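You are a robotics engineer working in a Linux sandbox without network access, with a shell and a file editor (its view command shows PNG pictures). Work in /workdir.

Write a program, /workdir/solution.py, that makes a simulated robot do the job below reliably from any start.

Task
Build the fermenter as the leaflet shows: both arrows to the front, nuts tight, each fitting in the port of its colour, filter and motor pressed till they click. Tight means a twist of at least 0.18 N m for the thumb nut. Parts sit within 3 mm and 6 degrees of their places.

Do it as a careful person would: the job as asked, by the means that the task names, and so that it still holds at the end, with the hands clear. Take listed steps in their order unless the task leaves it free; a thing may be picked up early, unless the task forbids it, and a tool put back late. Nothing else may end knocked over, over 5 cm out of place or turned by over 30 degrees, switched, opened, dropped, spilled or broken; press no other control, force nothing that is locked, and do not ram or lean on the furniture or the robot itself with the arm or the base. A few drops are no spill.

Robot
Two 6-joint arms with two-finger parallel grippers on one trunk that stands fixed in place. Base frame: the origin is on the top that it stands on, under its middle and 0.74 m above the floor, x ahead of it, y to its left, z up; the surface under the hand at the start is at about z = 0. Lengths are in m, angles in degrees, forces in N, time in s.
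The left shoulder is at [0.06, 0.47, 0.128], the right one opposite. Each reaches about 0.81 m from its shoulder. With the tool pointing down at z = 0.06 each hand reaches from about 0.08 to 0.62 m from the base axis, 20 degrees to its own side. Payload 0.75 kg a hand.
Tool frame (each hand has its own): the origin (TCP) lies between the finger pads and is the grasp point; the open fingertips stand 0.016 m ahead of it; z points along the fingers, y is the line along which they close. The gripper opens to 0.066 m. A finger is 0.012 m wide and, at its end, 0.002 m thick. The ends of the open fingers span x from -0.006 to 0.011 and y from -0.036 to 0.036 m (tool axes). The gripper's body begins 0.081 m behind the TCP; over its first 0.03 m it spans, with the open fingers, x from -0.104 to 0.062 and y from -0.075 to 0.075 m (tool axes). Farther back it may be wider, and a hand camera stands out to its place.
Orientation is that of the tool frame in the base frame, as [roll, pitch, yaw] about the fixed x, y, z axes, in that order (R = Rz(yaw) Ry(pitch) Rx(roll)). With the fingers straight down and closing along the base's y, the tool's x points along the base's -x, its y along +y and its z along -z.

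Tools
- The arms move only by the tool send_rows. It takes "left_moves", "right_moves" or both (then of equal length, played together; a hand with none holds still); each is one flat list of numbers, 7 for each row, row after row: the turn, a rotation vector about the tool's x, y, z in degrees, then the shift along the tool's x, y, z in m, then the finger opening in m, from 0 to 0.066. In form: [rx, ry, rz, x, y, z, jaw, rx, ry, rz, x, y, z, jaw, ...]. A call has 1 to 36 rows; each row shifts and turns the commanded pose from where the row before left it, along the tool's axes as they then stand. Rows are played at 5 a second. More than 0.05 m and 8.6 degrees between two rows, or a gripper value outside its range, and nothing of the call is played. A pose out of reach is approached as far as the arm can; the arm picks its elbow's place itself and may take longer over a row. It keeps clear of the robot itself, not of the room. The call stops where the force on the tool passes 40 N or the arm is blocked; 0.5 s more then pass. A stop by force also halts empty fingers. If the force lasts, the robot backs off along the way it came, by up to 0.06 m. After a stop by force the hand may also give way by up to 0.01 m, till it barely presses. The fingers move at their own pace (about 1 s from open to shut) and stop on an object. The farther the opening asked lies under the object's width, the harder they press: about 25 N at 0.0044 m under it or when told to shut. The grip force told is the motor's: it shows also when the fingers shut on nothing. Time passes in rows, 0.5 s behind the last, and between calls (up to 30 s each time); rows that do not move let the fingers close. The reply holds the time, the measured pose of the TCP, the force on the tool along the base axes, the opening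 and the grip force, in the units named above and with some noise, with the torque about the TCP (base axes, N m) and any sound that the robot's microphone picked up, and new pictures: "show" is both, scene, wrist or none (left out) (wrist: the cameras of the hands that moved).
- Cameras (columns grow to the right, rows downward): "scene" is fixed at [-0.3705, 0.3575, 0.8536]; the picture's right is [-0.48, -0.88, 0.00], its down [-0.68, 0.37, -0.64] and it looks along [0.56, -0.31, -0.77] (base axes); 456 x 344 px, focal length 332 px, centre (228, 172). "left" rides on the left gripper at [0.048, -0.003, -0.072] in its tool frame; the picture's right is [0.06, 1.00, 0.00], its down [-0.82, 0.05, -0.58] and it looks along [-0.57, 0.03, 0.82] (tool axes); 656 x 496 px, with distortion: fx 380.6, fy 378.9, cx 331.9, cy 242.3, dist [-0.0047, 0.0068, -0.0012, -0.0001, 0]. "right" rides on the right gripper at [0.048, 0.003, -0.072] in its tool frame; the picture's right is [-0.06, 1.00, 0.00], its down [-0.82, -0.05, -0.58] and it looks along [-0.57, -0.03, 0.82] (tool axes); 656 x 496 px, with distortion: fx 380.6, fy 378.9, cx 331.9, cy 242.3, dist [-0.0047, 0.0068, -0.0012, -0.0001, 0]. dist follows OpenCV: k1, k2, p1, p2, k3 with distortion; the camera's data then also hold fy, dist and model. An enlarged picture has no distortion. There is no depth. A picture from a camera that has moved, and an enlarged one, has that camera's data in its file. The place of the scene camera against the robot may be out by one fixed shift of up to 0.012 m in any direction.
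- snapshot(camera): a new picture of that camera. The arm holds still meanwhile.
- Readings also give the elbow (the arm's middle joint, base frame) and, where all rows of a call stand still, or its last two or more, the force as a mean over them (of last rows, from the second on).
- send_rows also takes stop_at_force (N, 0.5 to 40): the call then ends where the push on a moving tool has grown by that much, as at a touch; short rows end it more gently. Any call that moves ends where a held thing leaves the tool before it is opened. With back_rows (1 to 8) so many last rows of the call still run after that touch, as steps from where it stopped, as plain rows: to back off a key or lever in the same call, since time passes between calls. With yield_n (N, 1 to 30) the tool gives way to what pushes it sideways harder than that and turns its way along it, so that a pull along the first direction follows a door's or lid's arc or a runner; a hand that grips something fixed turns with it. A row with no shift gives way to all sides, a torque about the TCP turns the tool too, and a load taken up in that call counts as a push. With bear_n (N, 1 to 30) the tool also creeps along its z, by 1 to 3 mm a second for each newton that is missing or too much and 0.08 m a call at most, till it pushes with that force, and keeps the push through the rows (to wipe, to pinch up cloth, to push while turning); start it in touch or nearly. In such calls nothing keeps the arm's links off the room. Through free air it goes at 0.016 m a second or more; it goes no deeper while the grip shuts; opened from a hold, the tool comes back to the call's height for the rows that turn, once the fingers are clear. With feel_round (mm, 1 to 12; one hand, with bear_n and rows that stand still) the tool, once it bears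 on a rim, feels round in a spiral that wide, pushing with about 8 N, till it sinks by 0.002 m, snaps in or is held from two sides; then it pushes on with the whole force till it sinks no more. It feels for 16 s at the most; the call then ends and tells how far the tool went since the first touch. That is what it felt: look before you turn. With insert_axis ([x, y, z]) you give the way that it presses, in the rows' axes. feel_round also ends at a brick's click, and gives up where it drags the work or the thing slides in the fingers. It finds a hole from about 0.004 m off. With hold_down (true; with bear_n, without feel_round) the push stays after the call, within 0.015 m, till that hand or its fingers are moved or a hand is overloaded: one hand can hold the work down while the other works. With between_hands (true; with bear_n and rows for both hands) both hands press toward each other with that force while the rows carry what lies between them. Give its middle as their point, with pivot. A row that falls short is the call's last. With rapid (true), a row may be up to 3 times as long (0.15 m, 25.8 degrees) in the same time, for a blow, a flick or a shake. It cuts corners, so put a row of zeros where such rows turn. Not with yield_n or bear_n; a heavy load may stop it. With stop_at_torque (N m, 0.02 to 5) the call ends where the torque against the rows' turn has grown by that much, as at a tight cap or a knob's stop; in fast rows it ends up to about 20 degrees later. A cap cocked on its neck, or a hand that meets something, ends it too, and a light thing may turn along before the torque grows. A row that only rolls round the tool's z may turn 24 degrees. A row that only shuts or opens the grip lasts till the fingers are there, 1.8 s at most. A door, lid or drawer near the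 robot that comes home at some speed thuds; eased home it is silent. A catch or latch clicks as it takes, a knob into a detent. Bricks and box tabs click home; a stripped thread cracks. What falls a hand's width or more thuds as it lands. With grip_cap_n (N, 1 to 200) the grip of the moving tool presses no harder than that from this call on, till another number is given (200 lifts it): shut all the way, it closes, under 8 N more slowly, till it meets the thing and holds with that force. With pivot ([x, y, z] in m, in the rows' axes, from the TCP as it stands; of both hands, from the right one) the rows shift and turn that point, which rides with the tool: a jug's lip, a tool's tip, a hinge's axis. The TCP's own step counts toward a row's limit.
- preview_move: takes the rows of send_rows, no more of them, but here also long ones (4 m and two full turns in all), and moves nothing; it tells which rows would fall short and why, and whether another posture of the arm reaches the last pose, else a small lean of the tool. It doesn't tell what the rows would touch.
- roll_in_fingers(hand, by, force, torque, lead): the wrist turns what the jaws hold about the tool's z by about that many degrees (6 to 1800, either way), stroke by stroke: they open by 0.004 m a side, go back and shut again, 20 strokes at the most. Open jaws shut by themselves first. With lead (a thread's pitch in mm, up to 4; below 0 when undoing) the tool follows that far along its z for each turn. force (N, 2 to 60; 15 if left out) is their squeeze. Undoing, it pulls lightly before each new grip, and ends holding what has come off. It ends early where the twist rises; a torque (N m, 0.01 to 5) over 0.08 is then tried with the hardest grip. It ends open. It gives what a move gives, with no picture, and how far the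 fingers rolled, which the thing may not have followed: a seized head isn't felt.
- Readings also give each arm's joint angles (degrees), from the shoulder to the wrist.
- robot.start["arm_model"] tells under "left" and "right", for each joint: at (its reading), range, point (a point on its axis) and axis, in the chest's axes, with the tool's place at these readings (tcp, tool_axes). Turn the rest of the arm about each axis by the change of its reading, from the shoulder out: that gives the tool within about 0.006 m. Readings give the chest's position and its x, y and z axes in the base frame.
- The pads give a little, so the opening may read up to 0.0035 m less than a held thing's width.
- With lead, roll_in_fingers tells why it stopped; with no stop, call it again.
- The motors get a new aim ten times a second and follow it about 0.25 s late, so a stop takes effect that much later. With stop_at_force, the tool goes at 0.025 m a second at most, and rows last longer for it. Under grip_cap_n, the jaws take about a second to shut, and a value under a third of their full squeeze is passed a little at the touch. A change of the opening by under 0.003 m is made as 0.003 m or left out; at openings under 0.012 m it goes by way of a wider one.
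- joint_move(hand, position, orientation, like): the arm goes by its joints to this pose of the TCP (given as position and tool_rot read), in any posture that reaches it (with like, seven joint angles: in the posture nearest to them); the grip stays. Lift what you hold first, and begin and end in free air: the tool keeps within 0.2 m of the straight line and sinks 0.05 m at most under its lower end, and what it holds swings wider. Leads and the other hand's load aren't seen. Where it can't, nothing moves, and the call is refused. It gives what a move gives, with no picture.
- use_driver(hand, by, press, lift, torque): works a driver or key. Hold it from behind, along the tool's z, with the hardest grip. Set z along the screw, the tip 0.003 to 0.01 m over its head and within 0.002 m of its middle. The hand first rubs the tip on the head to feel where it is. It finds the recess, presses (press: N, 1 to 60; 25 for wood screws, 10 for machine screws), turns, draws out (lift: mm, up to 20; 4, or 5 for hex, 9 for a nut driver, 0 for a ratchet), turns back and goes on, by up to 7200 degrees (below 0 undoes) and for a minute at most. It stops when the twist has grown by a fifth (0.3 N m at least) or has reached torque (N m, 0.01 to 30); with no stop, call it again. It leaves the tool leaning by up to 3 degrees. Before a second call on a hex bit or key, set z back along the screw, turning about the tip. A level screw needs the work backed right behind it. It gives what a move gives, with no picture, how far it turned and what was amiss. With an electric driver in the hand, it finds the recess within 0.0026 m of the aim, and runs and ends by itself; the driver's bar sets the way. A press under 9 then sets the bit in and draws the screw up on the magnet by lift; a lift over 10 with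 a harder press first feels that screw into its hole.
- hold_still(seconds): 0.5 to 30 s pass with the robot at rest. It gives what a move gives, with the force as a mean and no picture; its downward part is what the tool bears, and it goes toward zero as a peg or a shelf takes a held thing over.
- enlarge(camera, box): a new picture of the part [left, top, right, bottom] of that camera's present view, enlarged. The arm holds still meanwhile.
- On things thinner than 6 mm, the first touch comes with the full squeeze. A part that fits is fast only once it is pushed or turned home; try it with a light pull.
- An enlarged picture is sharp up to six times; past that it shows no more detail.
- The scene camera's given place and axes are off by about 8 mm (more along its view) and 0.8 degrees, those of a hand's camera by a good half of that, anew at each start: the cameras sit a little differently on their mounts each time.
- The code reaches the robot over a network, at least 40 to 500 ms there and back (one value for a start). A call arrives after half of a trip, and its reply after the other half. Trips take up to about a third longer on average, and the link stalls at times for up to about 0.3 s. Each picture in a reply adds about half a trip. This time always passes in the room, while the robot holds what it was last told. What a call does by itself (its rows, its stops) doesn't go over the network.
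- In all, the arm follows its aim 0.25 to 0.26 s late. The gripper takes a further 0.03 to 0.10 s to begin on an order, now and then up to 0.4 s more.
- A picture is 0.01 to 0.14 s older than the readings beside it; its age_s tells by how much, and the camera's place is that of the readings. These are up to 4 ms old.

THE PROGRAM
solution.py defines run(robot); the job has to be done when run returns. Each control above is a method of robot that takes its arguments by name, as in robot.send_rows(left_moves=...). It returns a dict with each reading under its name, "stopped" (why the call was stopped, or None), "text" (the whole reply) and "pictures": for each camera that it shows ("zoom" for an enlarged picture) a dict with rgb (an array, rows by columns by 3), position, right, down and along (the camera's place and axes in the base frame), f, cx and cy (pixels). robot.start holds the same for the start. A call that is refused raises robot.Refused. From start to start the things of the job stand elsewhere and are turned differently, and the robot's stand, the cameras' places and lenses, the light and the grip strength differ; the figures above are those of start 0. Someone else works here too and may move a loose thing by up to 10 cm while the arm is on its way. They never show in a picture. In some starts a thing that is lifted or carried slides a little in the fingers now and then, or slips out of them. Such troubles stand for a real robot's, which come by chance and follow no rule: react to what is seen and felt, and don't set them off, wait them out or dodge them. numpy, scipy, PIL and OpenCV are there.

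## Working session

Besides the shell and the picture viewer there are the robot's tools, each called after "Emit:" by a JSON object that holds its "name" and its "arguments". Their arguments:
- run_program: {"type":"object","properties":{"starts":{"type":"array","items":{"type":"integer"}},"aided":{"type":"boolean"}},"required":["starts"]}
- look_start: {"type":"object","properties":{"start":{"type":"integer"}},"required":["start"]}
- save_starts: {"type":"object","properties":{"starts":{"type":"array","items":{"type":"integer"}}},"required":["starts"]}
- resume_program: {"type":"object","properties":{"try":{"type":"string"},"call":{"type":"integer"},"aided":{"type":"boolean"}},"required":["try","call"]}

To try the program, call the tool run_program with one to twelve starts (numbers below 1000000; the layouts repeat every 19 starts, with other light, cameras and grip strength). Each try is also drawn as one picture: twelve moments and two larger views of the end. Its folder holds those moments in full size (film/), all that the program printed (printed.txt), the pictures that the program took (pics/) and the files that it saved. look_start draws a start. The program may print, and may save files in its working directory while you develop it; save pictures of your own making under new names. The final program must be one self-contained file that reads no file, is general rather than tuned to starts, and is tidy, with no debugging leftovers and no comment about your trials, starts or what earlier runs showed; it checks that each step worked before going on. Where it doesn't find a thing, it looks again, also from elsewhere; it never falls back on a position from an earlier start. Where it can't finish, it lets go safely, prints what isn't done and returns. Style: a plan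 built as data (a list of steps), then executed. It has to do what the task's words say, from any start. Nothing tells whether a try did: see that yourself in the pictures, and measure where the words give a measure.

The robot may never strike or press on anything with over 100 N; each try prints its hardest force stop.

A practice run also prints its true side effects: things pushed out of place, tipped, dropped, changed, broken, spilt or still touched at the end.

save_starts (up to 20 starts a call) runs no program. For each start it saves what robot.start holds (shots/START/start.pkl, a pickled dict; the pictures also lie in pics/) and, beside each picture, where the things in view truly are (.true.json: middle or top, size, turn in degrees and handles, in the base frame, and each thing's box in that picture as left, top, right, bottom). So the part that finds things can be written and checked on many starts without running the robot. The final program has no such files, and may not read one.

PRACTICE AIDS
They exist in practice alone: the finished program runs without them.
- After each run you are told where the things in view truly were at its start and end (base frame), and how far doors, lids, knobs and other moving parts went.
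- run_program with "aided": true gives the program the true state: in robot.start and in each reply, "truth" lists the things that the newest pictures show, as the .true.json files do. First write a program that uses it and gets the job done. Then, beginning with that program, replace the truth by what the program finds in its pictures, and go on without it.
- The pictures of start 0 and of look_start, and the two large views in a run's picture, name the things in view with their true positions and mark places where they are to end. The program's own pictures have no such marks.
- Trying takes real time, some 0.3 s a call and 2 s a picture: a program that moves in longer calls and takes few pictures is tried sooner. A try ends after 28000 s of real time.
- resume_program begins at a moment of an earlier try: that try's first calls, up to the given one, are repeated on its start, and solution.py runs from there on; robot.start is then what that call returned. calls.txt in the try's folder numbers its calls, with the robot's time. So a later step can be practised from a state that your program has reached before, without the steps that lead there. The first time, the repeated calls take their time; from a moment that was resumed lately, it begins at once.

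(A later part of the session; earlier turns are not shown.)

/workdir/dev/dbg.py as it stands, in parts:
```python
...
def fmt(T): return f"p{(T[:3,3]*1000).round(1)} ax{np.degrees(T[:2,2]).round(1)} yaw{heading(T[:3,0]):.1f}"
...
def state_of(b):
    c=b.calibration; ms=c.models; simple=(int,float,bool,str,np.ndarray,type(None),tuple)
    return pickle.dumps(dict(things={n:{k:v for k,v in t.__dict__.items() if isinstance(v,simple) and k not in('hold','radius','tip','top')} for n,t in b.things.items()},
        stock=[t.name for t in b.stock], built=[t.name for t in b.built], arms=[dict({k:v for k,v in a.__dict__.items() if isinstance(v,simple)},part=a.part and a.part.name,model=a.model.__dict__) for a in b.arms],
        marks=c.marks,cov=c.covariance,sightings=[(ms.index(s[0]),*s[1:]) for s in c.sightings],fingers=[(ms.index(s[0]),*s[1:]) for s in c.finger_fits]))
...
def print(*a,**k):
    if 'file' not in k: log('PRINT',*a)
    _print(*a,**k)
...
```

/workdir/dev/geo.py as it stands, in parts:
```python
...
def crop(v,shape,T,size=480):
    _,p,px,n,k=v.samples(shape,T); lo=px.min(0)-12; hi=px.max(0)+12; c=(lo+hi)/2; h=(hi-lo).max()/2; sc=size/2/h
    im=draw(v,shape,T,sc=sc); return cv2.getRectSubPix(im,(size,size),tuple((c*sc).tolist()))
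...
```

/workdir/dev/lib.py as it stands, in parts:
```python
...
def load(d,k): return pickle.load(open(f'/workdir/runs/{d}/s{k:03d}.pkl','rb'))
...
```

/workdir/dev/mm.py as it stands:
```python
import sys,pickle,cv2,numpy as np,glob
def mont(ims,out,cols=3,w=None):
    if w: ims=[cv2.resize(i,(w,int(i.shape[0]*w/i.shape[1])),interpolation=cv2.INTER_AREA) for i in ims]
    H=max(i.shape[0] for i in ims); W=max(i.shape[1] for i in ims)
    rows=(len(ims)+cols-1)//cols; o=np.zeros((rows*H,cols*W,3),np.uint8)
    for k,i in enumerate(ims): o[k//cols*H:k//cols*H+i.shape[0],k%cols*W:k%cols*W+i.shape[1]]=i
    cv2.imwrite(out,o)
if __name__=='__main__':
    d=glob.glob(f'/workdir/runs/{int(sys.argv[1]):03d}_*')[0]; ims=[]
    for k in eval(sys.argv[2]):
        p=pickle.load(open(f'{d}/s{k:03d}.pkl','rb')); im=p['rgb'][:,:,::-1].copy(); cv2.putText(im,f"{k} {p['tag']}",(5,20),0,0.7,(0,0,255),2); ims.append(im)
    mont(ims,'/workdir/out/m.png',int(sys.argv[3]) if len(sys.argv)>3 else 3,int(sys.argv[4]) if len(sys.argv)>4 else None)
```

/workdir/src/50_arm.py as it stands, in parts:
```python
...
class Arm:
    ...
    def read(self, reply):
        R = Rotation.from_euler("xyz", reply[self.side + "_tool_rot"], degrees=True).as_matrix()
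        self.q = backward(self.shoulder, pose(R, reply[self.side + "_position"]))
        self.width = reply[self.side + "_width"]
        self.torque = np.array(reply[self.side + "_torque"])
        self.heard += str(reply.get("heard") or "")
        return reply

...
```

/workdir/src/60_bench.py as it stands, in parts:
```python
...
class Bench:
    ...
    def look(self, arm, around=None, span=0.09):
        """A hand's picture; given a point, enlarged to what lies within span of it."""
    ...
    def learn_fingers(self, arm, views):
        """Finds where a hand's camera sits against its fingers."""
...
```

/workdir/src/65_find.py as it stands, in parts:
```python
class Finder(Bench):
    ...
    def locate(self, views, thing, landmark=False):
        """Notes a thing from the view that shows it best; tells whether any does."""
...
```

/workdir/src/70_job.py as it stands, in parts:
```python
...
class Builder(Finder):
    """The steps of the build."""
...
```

```bash
cd /workdir && ls runs/057_start226/ && ls runs/057_start226/pics | grep png | sed -n 20,70p | tr '\n' ' ' && sed -n 55,90p runs/057_start226/calls.txt | cut -c1-150; cat dev/pm.py; cat dev/lib.py; cat dev/dbg.py
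```

```text
calls.txt
film
film.png
pics
printed.txt
solution.py
047_right.png 049_right.png 052_right.png 054_right.png 058_left.png 061_left.png 063_left.png 066_left.png 068_left.png 071_left.png 079_left.png 081_left.png 083_left.png 086_left.png 088_left.png 091_right.png 094_right.png 096_right.png 098_right.png 102_left.png 104_left.png 106_left.png 109_left.png 112_right.png 114_right.png 117_right.png 119_right.png 122_left.png 124_left.png 127_left.png 129_left.png 132_right.png 135_right.png 137_right.png 139_right.png 143_left.png 145_left.png 147_left.png 149_left.png 151_left.png 155_right.png 157_right.png 159_right.png 161_right.png 165_left.png 167_left.png 169_left.png 171_left.png 174_right.png 177_right.png 179_right.png 55 161.6 s snapshot
56 163.3 s send_rows
57 163.4 s snapshot
58 165.8 s send_rows
59 166.7 s send_rows
60 167.9 s send_rows
61 169.7 s send_rows
62 172.5 s send_rows
63 174.7 s send_rows
64 174.8 s snapshot
65 178.6 s send_rows
66 178.7 s snapshot
67 181.3 s send_rows
68 181.4 s snapshot
69 184.0 s send_rows
70 184.0 s snapshot
71 186.3 s send_rows
72 186.4 s snapshot
73 191.8 s send_rows
74 193.3 s send_rows
75 193.4 s snapshot
76 195.9 s send_rows
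77 196.0 s snapshot
78 198.4 s send_rows
79 198.5 s snapshot
80 200.8 s send_rows
81 200.9 s snapshot
82 206.4 s send_rows
83 211.0 s send_rows
84 211.1 s snapshot
85 213.3 s send_rows
86 213.4 s snapshot
87 215.7 s send_rows
88 215.8 s snapshot
89 218.1 s send_rows
90 218.2 s snapshot
import sys,glob,os
from PIL import Image,ImageDraw
run=sys.argv[1]; ids=sys.argv[2]; cols=int(sys.argv[3]); w=int(sys.argv[4])
fs=sorted(glob.glob(f'/workdir/runs/{run}/pics/*.png'))
if '-' in ids:
    lo,hi=map(int,ids.split('-')); fs=[f for f in fs if lo<=int(os.path.basename(f).split('_')[0])<=hi]
else:
    s=set(map(int,ids.split(','))); fs=[f for f in fs if int(os.path.basename(f).split('_')[0]) in s]
h=w*496//656
M=Image.new('RGB',(cols*w,h*((len(fs)+cols-1)//cols)))
for k,f in enumerate(fs):
    im=Image.open(f).convert('RGB').resize((w,h)); ImageDraw.Draw(im).text((3,3),os.path.basename(f),fill=(255,255,0)); M.paste(im,((k%cols)*w,(k//cols)*h))
M.save(sys.argv[5] if len(sys.argv)>5 else '/workdir/out/m.png')
import sys,pickle,glob,os,time
sys.path.insert(0,'/workdir/dev')
for f in sorted(glob.glob('/workdir/src/*.py')): exec(compile(open(f).read(),f,'exec'))
from mm import mont
np.set_printoptions(linewidth=200,suppress=True)
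def load(d,k): return pickle.load(open(f'/workdir/runs/{d}/s{k:03d}.pkl','rb'))
def darkfingers(v):
    dark=(v.lab[...,0]<30).astype(np.uint8); n,l=cv2.connectedComponents(dark)
    m=np.isin(l,[x for x in (l[270,10],l[280,645],l[470,60],l[470,610]) if x>0]).astype(np.uint8)
    v.blind=cv2.dilate(m,np.ones((9,9)))>0
def draw(v,shape,T,im=None,sc=1):
    im=cv2.resize(v.rgb[:,:,::-1],None,fx=sc,fy=sc,interpolation=cv2.INTER_CUBIC) if im is None else im
    p,px,n,k=v.samples(shape,T)
    if len(p)==0: return im
    off,st=nearest_edges(v,px,n,k,1)
    for q,o,s in zip(px,off,st): cv2.circle(im,tuple(np.rint(((q+.5)*sc-.5)*16).astype(int)),16,(0,255,0) if abs(o)<.9 and s>.2 else (0,0,255),-1,cv2.LINE_AA,4)
    return im
def crop(v,shape,T,size=480,text=None):
    p,px,n,k=v.samples(shape,T)
    if len(p)<2: px=np.array([[0,0],v.size])
    lo=px.min(0)-20; hi=px.max(0)+20; c=(lo+hi)/2; h=(hi-lo).max()/2; sc=size/2/h
    im=draw(v,shape,T,sc=sc); im=cv2.getRectSubPix(im,(size,size),tuple((c*sc).tolist()))
    if text: cv2.putText(im,text,(4,16),0,0.55,(255,0,255),2)
    return im
def truth(p,name):
    for t in p['truth']:
        if t['name']==name: return t
import types
def vload(run,n):
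    d=pickle.load(open(sorted(glob.glob(f'/workdir/runs/{run}*'))[0]+f'/v/{n:04d}.pkl','rb')); p=d['pic']; p['rgb']=cv2.imdecode(p['rgb'],1)
    v=View(p); v.place=d['place']; v.q=d['q']; m=object.__new__(ArmModel); m.__dict__.update(d['model']); v.model=m
    v.blind=finger_mask(v,m.mount(),d['width']); v.d=d; v.truth=p['truth']; v.n=n; return v
_d=open('/workdir/dev/dbg.py').read()
for _a,_b in (('def fmt','def patch'),('NAMES =','@patch(Bench,\'fit\')'),('def state_of','_perform=')): exec(_d[_d.index(_a):_d.index(_b)])
SPY=types.SimpleNamespace(last_truth=None)
def rdir(run): return sorted(glob.glob(f'/workdir/runs/{run}' + ('' if 'start' in run else '*')))[0]
def bench(run): return Builder(types.SimpleNamespace(start=pickle.load(open(rdir(run)+'/start.pkl','rb'))))
def vids(run): return [int(f[-8:-4]) for f in sorted(glob.glob(rdir(run)+'/v/*.pkl'))]
def vload(run,n,b=None,state=True):
    b=b or bench(run); d=pickle.load(open(rdir(run)+f'/v/{n:04d}.pkl','rb')); p=d['pic']; p['rgb']=cv2.imdecode(p['rgb'],1)
    s=pickle.loads(d['state'])
    if state: restore(b,d['state'])
    else:
        for a,x in zip(b.arms,s['arms']): a.q,a.width=x['q'],x['width']
    arm=b.arms[d['side']=='right']; b.robot.snapshot=lambda camera:{'pictures':{camera:p}}
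    v=b.look(arm); v.truth=p['truth']; v.n=n; v.b=b; return v
import json
def truth_bench(k):
    b=Builder(types.SimpleNamespace(start=pickle.load(open(f'/workdir/shots/{k}/start.pkl','rb'))))
    ts={}
    for f in glob.glob(f'/workdir/shots/{k}/pics/*.true.json'):
        for t in json.load(open(f))['things']:
            if t not in ts.setdefault(t['name'],[]) and not any(o['centre']==t['centre'] for o in ts[t['name']]): ts[t['name']].append(t)
    for n,th in b.things.items():
        if th in b.stock or NAMES[n] not in ts: continue
        t=ts[NAMES[n]][-(n=='second nut')]
        th.T=pose(rz(t['yaw']),(*t['centre'][:2],0))
        if n=='motor': th.T=pose(rz(t['yaw'])@ry(90),t['centre'])@shift(z=-0.0415)
    if b.things['stand'].T is None: b.things['stand'].T=pose(rz(-90),(0.168,-0.05,0))
    for p in b.stock: p.T=b.things['holder'].T@shift(*SLOTS[p.name],HOLDER_TOP)
    b.ts=ts
    for t in b.things.values(): t.lost=t.T is None
    return b
def show(c):
    for t,row in zip(TILTS,c):
        if np.isfinite(row).any(): print(f'{t:4d}',''.join('.' if not np.isfinite(x) else str(min(9,int(x))) for x in row))
def scatter(series,w=520,h=380,title=''):
    im=np.full((h,w,3),255,np.uint8); P=np.vstack([np.c_[x,y] for x,y in series]); lo,hi=np.percentile(P,0.1,0),np.percentile(P,99.9,0); pad=(hi-lo)*0.05+1e-9; lo-=pad; hi+=pad
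    to=lambda p:np.c_[45+(p[:,0]-lo[0])/(hi-lo)[0]*(w-55),h-22-(p[:,1]-lo[1])/(hi-lo)[1]*(h-35)].astype(int)
    for k in (0,1):
        st=10**np.floor(np.log10((hi-lo)[k]/4)); st*=[m for m in(1,2,5,10) if (hi-lo)[k]/st/m<9][0]
        for v in np.arange(np.ceil(lo[k]/st)*st,hi[k],st):
            a,b=lo.copy(),hi.copy(); a[k]=b[k]=v; a,b=to(np.array([a,b])); cv2.line(im,a,b,(215,215,215))
            cv2.putText(im,f'{round(v,6):g}',(a[0]-12,h-6) if k==0 else (2,a[1]+4),0,0.4,(0,0,0))
    for i,(x,y) in enumerate(series):
        c=cv2.cvtColor(np.uint8([[[i*47%180,255,200]]]),cv2.COLOR_HSV2BGR)[0,0].tolist()
        for p in to(np.c_[x,y]): cv2.circle(im,p,2,c,-1)
    cv2.putText(im,title,(60,12),0,0.45,(0,0,0)); return im
def joints(run):
    f=open(rdir(run)+'/joints.pkl','rb'); J=[]
    while True:
        try: J.append(pickle.load(f))
        except EOFError: return J
import re
def calls(run):
    """per send: n, side, aim, q, part, rows, lowering, tau, dq, daim"""
    C={int(l.split()[0]):l for l in open(rdir(run)+'/calls.log')}; out=[]; last={}
    for n,side,aim,q,part,rows,low,_ in joints(run):
        d=eval(re.search(r"\{'position.*?\}",C[n])[0]); F=np.array(d['contact_force']); p=forward(np.zeros(3),q)[:3,3]
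        tau=-joint_twists(np.zeros(3),q).T@np.r_[np.array(d['torque'])+np.cross(p,F),F]
        l=last.get(side,(q,aim,tau)); last[side]=(q,aim,tau)
        out.append(types.SimpleNamespace(n=n,side=side,aim=aim,q=q,part=part,rows=rows,low=low,tau=tau,dq=q-l[0],daim=aim-l[1],dtau=tau-l[2],F=F,w=d['width'],lag=aim-q))
    return out


# ================================================================== DEV ONLY
import pickle, time, traceback, os
np.set_printoptions(linewidth=200, suppress=True)
class Spy:
    def __init__(s, robot):
        s._r = robot; s.start = robot.start; s.Refused = robot.Refused; s.n = 0; s.last_truth=[]; s.t=0; s.force={}
        s.f = open('calls.log', 'a'); s.eat(robot.start)
    def eat(s, r):
        if r.get('truth') is not None: s.last_truth = r['truth']
        s.t=r.get('time_s',s.t)
        for side in ('left','right'): s.force[side]=r.get(side+'_contact_force',s.force.get(side))
    def __getattr__(s, name):
        if name.startswith('__'): raise AttributeError(name)
        def f(**k):
            r = getattr(s._r, name)(**k); s.n += 1; s.eat(r)
            kk = {a: (len(b) // 7 if a.endswith('_moves') else b) for a, b in k.items()}
            side = k.get('hand') or k.get('camera') or ('left' if 'left_moves' in k else 'right')
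            extra = [l for l in r['text'].split('\n') if not l.startswith(('left', 'right', 'chest', 'time_s','taken','stops so far')) and l.strip()]
            print(s.n, name, kk, {a[len(side)+1:]: r[a] for a in r if a.startswith(side) and 'elbow' not in a and 'joint' not in a}, r['stopped'], extra, file=s.f, flush=True)
            if extra and name=='send_rows': log('  !!',side,str(extra)[:200])
            for cam, p in (r.get('pictures') or {}).items():
                s.pic = dict(p, truth=r.get('truth'), cam=k.get('camera'), n=s.n)
            return r
        return f
def log(*a):
    print(SPY.n, *a, file=open('log.txt', 'a'))
def fmt(T): return f"p{(T[:3,3]*1000).round(1)} ax{np.degrees(T[:2,2]).round(1)} yaw{heading(T[:3,0]):.1f}"
def dtw(A,B): return (twist(inv(A)@B)*[57.3,57.3,57.3,1e3,1e3,1e3]).round(1)
def patch(cls,name):
    def deco(f):
        old=getattr(cls,name); setattr(cls,name,lambda self,*a,**k: f(lambda *a2,**k2: old(self,*a2,**k2),self,*a,**k))
    return deco
@patch(Bench,'look')
def _(old, self, arm, *a, **k):
    v = old(arm, *a, **k); v.n = SPY.n; v.im = v.rgb[:, :, ::-1].copy(); v.truth=SPY.pic['truth']
    os.makedirs('v', exist_ok=True)
    e = cv2.morphologyEx(v.blind.astype(np.uint8), cv2.MORPH_GRADIENT, np.ones((2, 2))) > 0; v.im[e] = (255, 128, 0)
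    cv2.putText(v.im, f"{v.n} {arm.side}", (5, 490), 0, 0.7, (0, 255, 255), 2)
    cv2.imwrite(f'v/{v.n:04d}.jpg', v.im)
    p = dict(SPY.pic); p['rgb'] = cv2.imencode('.png', p['rgb'])[1]
    pickle.dump(dict(pic=p, side=arm.side, q=v.q, state=state_of(self)), open(f'v/{v.n:04d}.pkl', 'wb'))
    return v
def paint(v, shape, fit):
    if not hasattr(v, 'im'): return
    p, px, n, k = v.samples(shape, fit.T)
    if len(p) == 0: return
    off, st = nearest_edges(v, px, n, k, 1)
    for q, o, s in zip(px, off, st): cv2.circle(v.im, tuple(np.rint(q * 16).astype(int)), 14, (0, 255, 0) if abs(o) < .9 and s > .2 else (0, 0, 255), -1, cv2.LINE_AA, 4)
    cv2.imwrite(f'v/{v.n:04d}.jpg', v.im, [cv2.IMWRITE_JPEG_QUALITY, 90])
NAMES = {'stand': 'fermenter stand', 'holder': 'probe holder', 'leaflet': 'leaflet', 'shaft': 'stirrer shaft', 'plate': 'head plate', 'motor': 'stirrer motor',
         'first nut': 'thumb nut', 'second nut': 'thumb nut', 'yellow': 'temperature probe', 'blue': 'oxygen probe', 'red': 'acidity probe', 'green': 'air pipe', 'condenser': 'condenser', 'filter': 'air filter'}
def terr(thing,T,truth=None):
    c=apply(T,(thing.tip+thing.top)/2*Z) if thing.name not in('holder','stand') else None
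    ts=[t for t in (truth or SPY.last_truth or []) if t['name']==NAMES[thing.name]]
    if not ts: return ''
    if c is None: c=np.r_[T[:2,3],ts[0]['centre'][2]+T[2,3]]
    t=min(ts,key=lambda t:norm(c-t['centre']))
    return f"ERR{((c-t['centre'])*1000).round(1)} true{t['centre']} y{t['yaw']:.0f} t{t['tilt']}"
@patch(Bench,'fit')
def _(old, self, view, thing, T, *a, **k):
    f = old(view, thing, T, *a, **k)
    if not getattr(self,'quiet',0):
        paint(view, thing.shape, f)
        log('  fit', view.arm.side[0], thing.name, f'{f.hits}/{f.count}', fmt(view.place @ f.T), 'd', ((view.place @ f.T - T[0])[:3, 3] * 1000).round(1), terr(thing,view.place@f.T,view.truth))
    return f
@patch(Finder,'spot')
def _(old,self,view,thing):
    self.quiet=1; f=old(view,thing); self.quiet=0
    if f.good(0.55,40): paint(view,thing.shape,f)
    self.spots=getattr(self,'spots','')+f' {view.n}:{f.hits}/{f.count}'*(f.hits>0); return f
@patch(Finder,'locate')
def _(old,self,views,thing,*a,**k):
    self.spots=''; r=old(views,thing,*a,**k)
    log('  locate',thing.name,self.spots,*((fmt(thing.T),'mark',thing.mark,terr(thing,thing.T,[t for v in views for t in v.truth or []])) if r else ('NO',))); return r
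@patch(Builder,'fit_in_hand')
def _(old,self,view,arm):
    G=arm.held; f=old(view,arm); paint(view,arm.part.shape,f); N=inv(arm.tool())@view.place@f.T
    log('  hand',view.arm.side[0],arm.part.name,f'{f.hits}/{f.count}',dtw(shift(*PAD),N@inv(G)@shift(*PAD)),'ax',np.degrees((view.place@f.T)[:2,2]).round(1),terr(arm.part,view.place@f.T),'before',terr(arm.part,arm.tool()@G)[:22])
    return f
@patch(Builder,'best_way')
def _(old,self,part,*a):
    t=time.time(); w=old(part,*a)
    log(' way',part.name,fmt(self.seat_pose(w[2])),(w[2].host[:1] or 'T'),w[0].side,'tilt',round(np.degrees(np.arctan2(w[1][2,0],-w[1][2,2]))),f'{time.time()-t:.1f}s'); return w
GOAL=None
@patch(Builder,'lower')
def _(old,self,arm,goal,*a,**k):
    global GOAL
    GOAL=goal
    try: r=old(arm,goal,*a,**k)
    finally: GOAL=None
    log(' lowered',r); return r
@patch(Arm,'send')
def _(old,self,rows,**k):
    r=old(rows,**k)
    pickle.dump((SPY.n,self.side,self.aim,self.q,self.part and self.part.name,len(rows),GOAL is not None,SPY.force[self.side]),open('joints.pkl','ab'))
    if GOAL is not None and self.part:
        D=inv(GOAL)@self.tool()@self.held; tip=self.part.tip*Z
        log('   ',traceback.extract_stack()[-4].name[:3],f'tip{((apply(D,tip)-tip)*1000).round(1)} ax{np.degrees(D[:2,2]).round(1)} yaw{heading(D[:3,0]):.1f} F{SPY.force[self.side]} w{self.width}')
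    return r
@patch(Arm,'grip')
def _(old,self,jaw,**k):
    r=old(jaw,**k)
    if jaw==0 and k.get('grip_cap_n')!=15: log('  closed',self.width,r[self.side+'_grasp_force'])
    return r
@patch(Arm,'roll')
def _(old,self,a,**k):
    r=old(a,**k)
    if a>0: log('  roll',round(a,1),f'q5 {self.q[5]:.1f} tq {-self.torque@forward(self.shoulder,self.q)[:3,2]:.2f}',np.round(SPY.force[self.side]).astype(int),self.width,f'lag {(self.aim-self.q)[5]:.1f}',nutinfo(self))
    return r
def nutinfo(arm):
    ts=[t for t in SPY.last_truth or [] if t['name']=='thumb nut']; ps=[t for t in SPY.last_truth or [] if t['name']=='head plate']
    if not ts or not ps: return ''
    p=apply(arm.tool(),PAD); t=min(ts,key=lambda t:norm(p-t['centre']))
    return f"nut {t['yaw']} {((p-t['centre'])*1000).round(0)} plate {ps[0]['centre']} {ps[0]['yaw']}"
@patch(Arm,'press')
def _(old,self,F,*a,**k):
    r=old(F,*a,**k)
    if GOAL is None and F: log('  press',F,fmt(self.tool()@shift(*FINGERTIP)),SPY.force[self.side])
    return r
@patch(Arm,'settle')
def _(old,self,T,point,*a,**k):
    n=SPY.n; relax=self.relax; self.relax=lambda:(log('  !! blocked',(self.miss(T,point)*1000).round(1)),relax())
    try: old(T,point,*a,**k)
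    finally: del self.relax
def state_of(b):
    c=b.calibration; ms=c.models; simple=(int,float,bool,str,np.ndarray,type(None),tuple)
    return pickle.dumps(dict(things={n:{k:v for k,v in t.__dict__.items() if isinstance(v,simple) and k not in('hold','radius','tip','top')} for n,t in b.things.items()},
        stock=[t.name for t in b.stock], built=[t.name for t in b.built], arms=[dict({k:v for k,v in a.__dict__.items() if isinstance(v,simple)},part=a.part and a.part.name,model=a.model.__dict__) for a in b.arms],
        marks=c.marks,cov=c.covariance,sightings=[(ms.index(s[0]),*s[1:]) for s in c.sightings],fingers=[(ms.index(s[0]),*s[1:]) for s in c.finger_fits]))
def restore(b,blob):
    d=pickle.loads(blob); c=b.calibration
    for n,t in d['things'].items(): b.things[n].__dict__.update(t)
    b.built=[b.things[n] for n in d.get('built',['stand'])]; b.stock=[b.things[n] for n in d['stock']]; b.things['holder'].shape=holder_shape(d['stock'])
    for a,s in zip(b.arms,d['arms']):
        a.model.__dict__.update(s.pop('model')); a.__dict__.update(s); a.part=a.part and b.things[a.part]
    c.marks,c.covariance=d['marks'],d['cov']; c.sightings=[(c.models[s[0]],*s[1:]) for s in d['sightings']]; c.finger_fits=[(c.models[s[0]],*s[1:]) for s in d['fingers']]
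_perform=perform; _run=run; _print=print; RESUME=None; STOP=None
def print(*a,**k):
    if 'file' not in k: log('PRINT',*a)
    _print(*a,**k)
def perform(b,skill,name):
    global RESUME
    if RESUME:
        if (skill,name)!=RESUME[1]: return True
        n,blob=pickle.load(open(f'/workdir/runs/{RESUME[0]}/state/{skill}_{name}.pkl','rb')); restore(b,blob); SPY.n=n; RESUME=None
    if (skill,name)==STOP: raise StopIteration
    os.makedirs('state',exist_ok=True); pickle.dump((SPY.n,state_of(b)),open(f'state/{skill}_{name}.pkl','wb'))
    log('STEP',skill,name,f't={SPY.t:.0f} real={time.time()-T0:.0f}')
    return _perform(b,skill,name)
def run(robot):
    global SPY,T0
    SPY=Spy(robot); T0=time.time()
    if RESUME: SPY.start=pickle.load(open(f'/workdir/runs/{RESUME[0]}/start.pkl','rb'))
    pickle.dump(dict(SPY.start),open('start.pkl','wb'))
    try: _run(SPY)
    except StopIteration: pass
    except Exception: log(traceback.format_exc()[-1500:]); print('EXC')
    log('END',f't={SPY.t:.0f} real={time.time()-T0:.0f}')
```

View /workdir/runs/057_start226/pics/079_left.png

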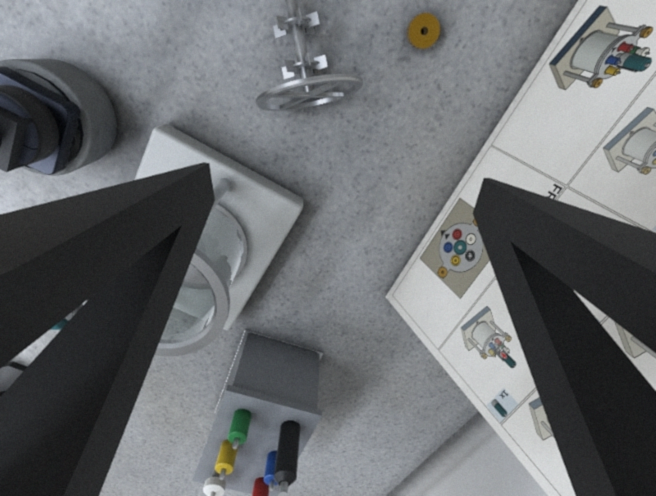

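```bash
cd /workdir && python dev/pm.py 057_start226 68,71,81,83,86,104,106,124,127 3 520
```

```text
(no output)
```

View /workdir/out/m.png

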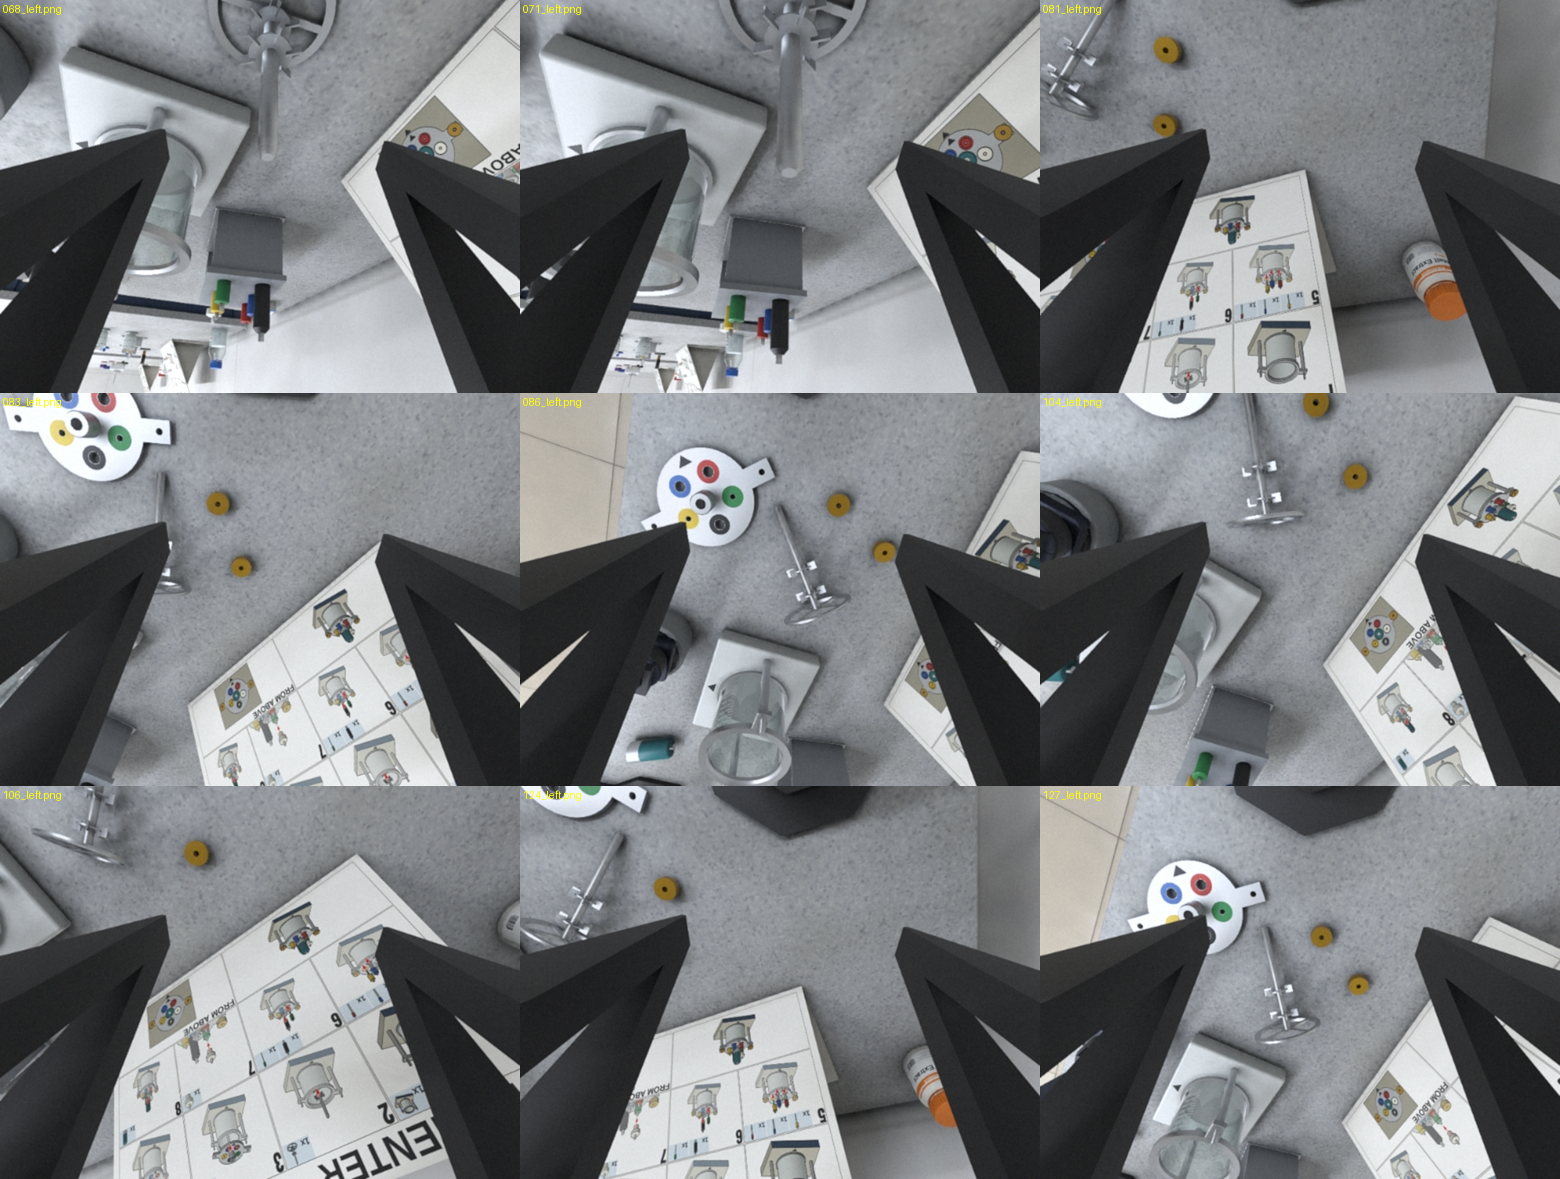

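```bash
cd /workdir && cat dev/s5.py; echo ------; cat dev/drop.py; echo ------; cat dev/flip.py; echo -----; cat dev/ed.py; cat dev/n3.py; ls runs/057_start226/pics/*.png | wc -l; cat runs/057_start226/pics/079_left.json
```

```text
"""the survey's first sweep, replayed for the nuts and the motor"""
exec(open('/workdir/dev/lib.py').read())
cv2.setNumThreads(1)
for run in sys.argv[1:]:
    d=rdir(run); ids=vids(run); b=bench(run)
    restore(b,pickle.load(open(d+f'/v/{ids[8]:04d}.pkl','rb'))['state'])
    views=[vload(run,n,b,state=False) for n in ids[:8]]; ts=[t for v in views for t in v.truth or []]
    for n in (*NUTS,'motor'): b.things[n].T=None; b.things[n].not_at=[]
    for n in ('motor',*NUTS):
        th=b.things[n]; L=[]; old=Finder.spot
        b.spot=lambda v,t:(f:=old(b,v,t),L.append(f'{v.n}:{f.hits}/{f.count}'*(f.hits>0)))[0]
        r=b.locate(views,th); print(run,n,' '.join(L),(round(th.T[2,2],1),terr(th,th.T,ts)[:24]) if r else 'NO',flush=True)
------

DROPPED=set(); DROPS=['red','yellow','condenser','filter']; SKIP=['shaft','first nut','second nut','blue','motor']
@patch(Arm,'move')
def _(old,self,way,*a,**k):
    if self.part and self.part.name in DROPS and self.part.name not in DROPPED and way[2]>0.03:
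        DROPPED.add(self.part.name); rng=np.random.default_rng(int(abs(self.q.sum())*1e4))
        h=rng.uniform(0.025,0.06) if self.part.name!='yellow' else way[2]
        old(h*Z,0.008); log('PRINT DROP',self.part.name,round(h,3))
        if self.part.name=='yellow': old(rng.uniform(0.01,0.12)*Y,0.012)
        SPY.send_rows(**{self.side+'_moves':[0,0,0,0,0,0,self.width+0.02]*3+[0,0,0,0,0,-0.01,self.width+0.02]*2}); self.aim=backward(self.shoulder,forward(self.shoulder,self.aim)@shift(z=-0.02))
        self.grip(0); log('PRINT NOT DROPPED'); return old(way-h*Z,*a,**k)
    return old(way,*a,**k)
GONE=set()
@patch(Finder,'find')
def _(old,self,thing):
    if thing in GONE: raise Trouble('gone')
    try: old(thing)
    except Trouble: GONE.add(thing); raise
_perform2=perform
def perform(b,skill,name):
    if skill=='tighten' or name in SKIP: return True
    ok=_perform2(b,skill,name)
    if not ok and name not in('shaft','plate',None):
        log('PRINT FAILED',skill,name); b.things[name].lost=False; SKIP.append(name)
        try: b.free_hands()
        except Trouble: return False
        return True
    return ok
------

STOP=('place','red')
_perform2=perform
def perform(b,skill,name):
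    if name=='shaft': return True
    if skill=='place' and name in NUTS:
        nut=b.things[name]; rng=np.random.default_rng(int(abs(b.arms[0].q.sum())*1e4))
        def setup(*a):
            if False:
                arm,take,stop=b.best_way(nut,SEATS[name]); b.pick(arm,nut,take)
                arm.line(shift(z=rng.uniform(0.04,0.16))@arm.tool()@pose(ry(rng.uniform(-25,25))@rx(rng.uniform(-25,25))))
                SPY.send_rows(**{arm.side+'_moves':[0,0,0,0.01,0,0,arm.width+0.02]*3+[0,0,0,-0.01,0,0,arm.width+0.02]*3})
                with suppress(Trouble): arm.grip(0)
            else:
                spot=b.rests(nut)[0].T[:2,3]
                b.place(nut,Seat('',shift(*spot)@nut.attitudes[-1])); b.built.remove(nut); nut.lost=True
            log('PRINT SET UP',name)
        b.setup=setup; _perform2(b,'setup',name)
        try: b.recover()
        except Trouble as e: print(e)
    if skill=='tighten' and b.things[name] not in b.built: return True
    ok=_perform2(b,skill,name)
    if not ok and name in NUTS: print('FAILED',skill,name); b.things[name].lost=False; b.free_hands(); return True
    return ok
-----
import glob
def _f(f): return glob.glob(f'/workdir/src/{f}*')[0] if '/' not in f else '/workdir/'+f
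def sub(f,a,b,n=1):
    f=_f(f); s=open(f).read()
    if a not in s: print('!!!! NOT FOUND',f,a[:70]); return
    open(f,'w').write(s.replace(a,b) if n==0 else s.replace(a,b,n))
def between(f,a,b,new):
    f=_f(f); s=open(f).read()
    try: i=s.index(a); j=s.index(b,i) if b else len(s)
    except ValueError: print('!!!! NOT FOUND',f,a[:70]); open('/tmp/lost.txt','a').write(new); return
    open(f,'w').write(s[:i]+new+s[j:])
import sys
exec(open('/workdir/dev/lib.py').read().replace('/workdir/src/',f'/workdir/{sys.argv[1]}/'))
for k in range(19):
    b=truth_bench(k)
    for skill,name in PLAN:
        if skill!='place': continue
        p=b.things[name]; out=[]
        if p.T is None: p.T=b.seat_pose(SEATS[name]); continue
        try:
            for _ in range(5):
                arm,take,stop=b.best_way(p,SEATS[name]); p.T=b.seat_pose(stop); b.restock([o for o in b.stock if o is not p])
                out.append(f"{arm.side[0]} {np.degrees(np.arctan2(take[2,0],-take[2,2])):.0f} -> {stop.host or 'T'} {p.T[:2,3].round(2)} lean{angle_between(p.T[:3,2],Z):.0f}")
                if stop is SEATS[name]: break
        except Trouble as e: out.append(str(e)); p.T=b.seat_pose(SEATS[name])
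        print(k,name,' | '.join(out),flush=True)
229
{"position": [0.2034, 0.1788, 0.3982], "right": [0.8588, 0.5077, 0.0678], "down": [0.4338, -0.7913, 0.4308], "along": [0.2724, -0.3405, -0.8999], "f": 380.6, "cx": 331.9, "cy": 242.3, "fy": 378.9, "dist": [-0.0047, 0.0068, -0.0012, -0.0001, 0], "model": "radial", "age_s": 0.084}
```

Emit:
{"name": "save_starts", "arguments": {"starts": [226]}}

```text
shots/226: start.pkl, pics/000_scene.true.json, pics/000_right.true.json, pics/000_left.true.json
```

```bash
cd /workdir && cat > dev/l1.py <<'EOF'
"""calibration replayed from the pictures of a clean run; keeps the views of the lying shaft"""
exec(open('/workdir/dev/lib.py').read())
from PIL import Image
b=Builder(types.SimpleNamespace(start=pickle.load(open('/workdir/shots/226/start.pkl','rb'))))
fs=sorted(glob.glob('/workdir/runs/057_start226/pics/*.png'))
def pv(f):
    p=json.load(open(f[:-3]+'json')); p['rgb']=np.array(Image.open(f).convert('RGB')); arm=b.arms['right' in os.path.basename(f)]
    b.robot.snapshot=lambda camera:{'pictures':{camera:p}}; v=b.look(arm); v.n=int(os.path.basename(f)[:3]); return v
if __name__=='__main__':
    print([os.path.basename(f) for f in fs[:30]])
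    fs=[f for f in fs if not os.path.basename(f).startswith('000')]
    L=[b.things[n] for n in('plate','holder','stand')]; views=[]
    for arm,part in zip(b.arms,(fs[:4],fs[4:8])):
        views+=[pv(f) for f in part]; b.learn_fingers(arm,views[-3::2])
        for t in L: print(arm.side,t.name,b.locate(views[-4:],t,True))
    for t in b.things.values():
        if t.T is None: print(t.name,b.locate(views,t))
    for f in fs[8:]:
        v=pv(f)
        if v.n>66: break
        print(v.n,[b.locate([v],t,True) for t in L])
    for t in b.things.values(): print(t.name,t.T is not None and fmt(t.T))
    open('/workdir/out/226.state','wb').write(state_of(b))
EOF
time python dev/l1.py
```

```text
['000_left.png', '000_right.png', '000_scene.png', '004_left.png', '006_left.png', '008_left.png', '011_left.png', '015_right.png', '017_right.png', '020_right.png', '022_right.png', '026_left.png', '029_left.png', '031_left.png', '033_left.png', '037_right.png', '040_right.png', '042_right.png', '044_right.png', '047_right.png', '049_right.png', '052_right.png', '054_right.png', '058_left.png', '061_left.png', '063_left.png', '066_left.png', '068_left.png', '071_left.png', '079_left.png']
left plate True
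left holder False
left stand True
right plate True
right holder True
right stand True
leaflet True
shaft False
motor True
first nut True
second nut True
26 [True, True, True]
29 [False, False, False]
31 [False, False, False]
33 [False, False, False]
37 [True, False, True]
40 [False, True, False]
42 [False, True, False]
44 [False, True, False]
47 [False, False, True]
49 [False, False, True]
52 [False, True, False]
54 [False, True, False]
58 [True, False, False]
61 [True, False, False]
63 [False, True, True]
66 [False, False, True]
stand p[165.9 -53.7   0. ] ax[0. 0.] yaw-90.8
holder p[ 331.6 -236.3   -0.5] ax[0. 0.] yaw-81.7
leaflet p[479.9 190.3  -6.4] ax[0. 0.] yaw-85.7
shaft False
plate p[ 26.4 223.6   0.2] ax[-0.  0.] yaw-136.9
motor p[  -8.6 -272.5   16.5] ax[50.8 26.6] yaw-62.4
first nut p[181.9 271.5  -1.3] ax[0. 0.] yaw-0.4
second nut p[262.7 234.2  -0.4] ax[-0. -0.] yaw-0.5
red p[ 367.3 -286.7  103.5] ax[0. 0.] yaw-81.7
blue p[ 359.3 -232.2  103.5] ax[0. 0.] yaw-81.7
green p[ 295.9 -185.9  103.5] ax[0. 0.] yaw-81.7
yellow p[ 303.9 -240.4  103.5] ax[0. 0.] yaw-81.7
filter p[ 311.9 -294.8  103.5] ax[0. 0.] yaw-81.7
condenser p[ 351.3 -177.8  103.5] ax[0. 0.] yaw-81.7
real	2m10.045s
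user	2m8.855s
sys	0m0.935s
```

```bash
cd /workdir && python - <<'EOF'
from PIL import Image
d='runs/057_start226/pics/'
C=[('104_left',(190,0,390,200)),('086_left',(260,120,460,320)),('106_left',(10,0,210,200)),('127_left',(210,150,410,350))]
M=Image.new('RGB',(1600,400))
for k,(n,b) in enumerate(C): M.paste(Image.open(d+n+'.png').crop(b).resize((400,400),Image.BICUBIC),(400*k,0))
M.save('out/m.png')
EOF
```

```text
(no output)
```

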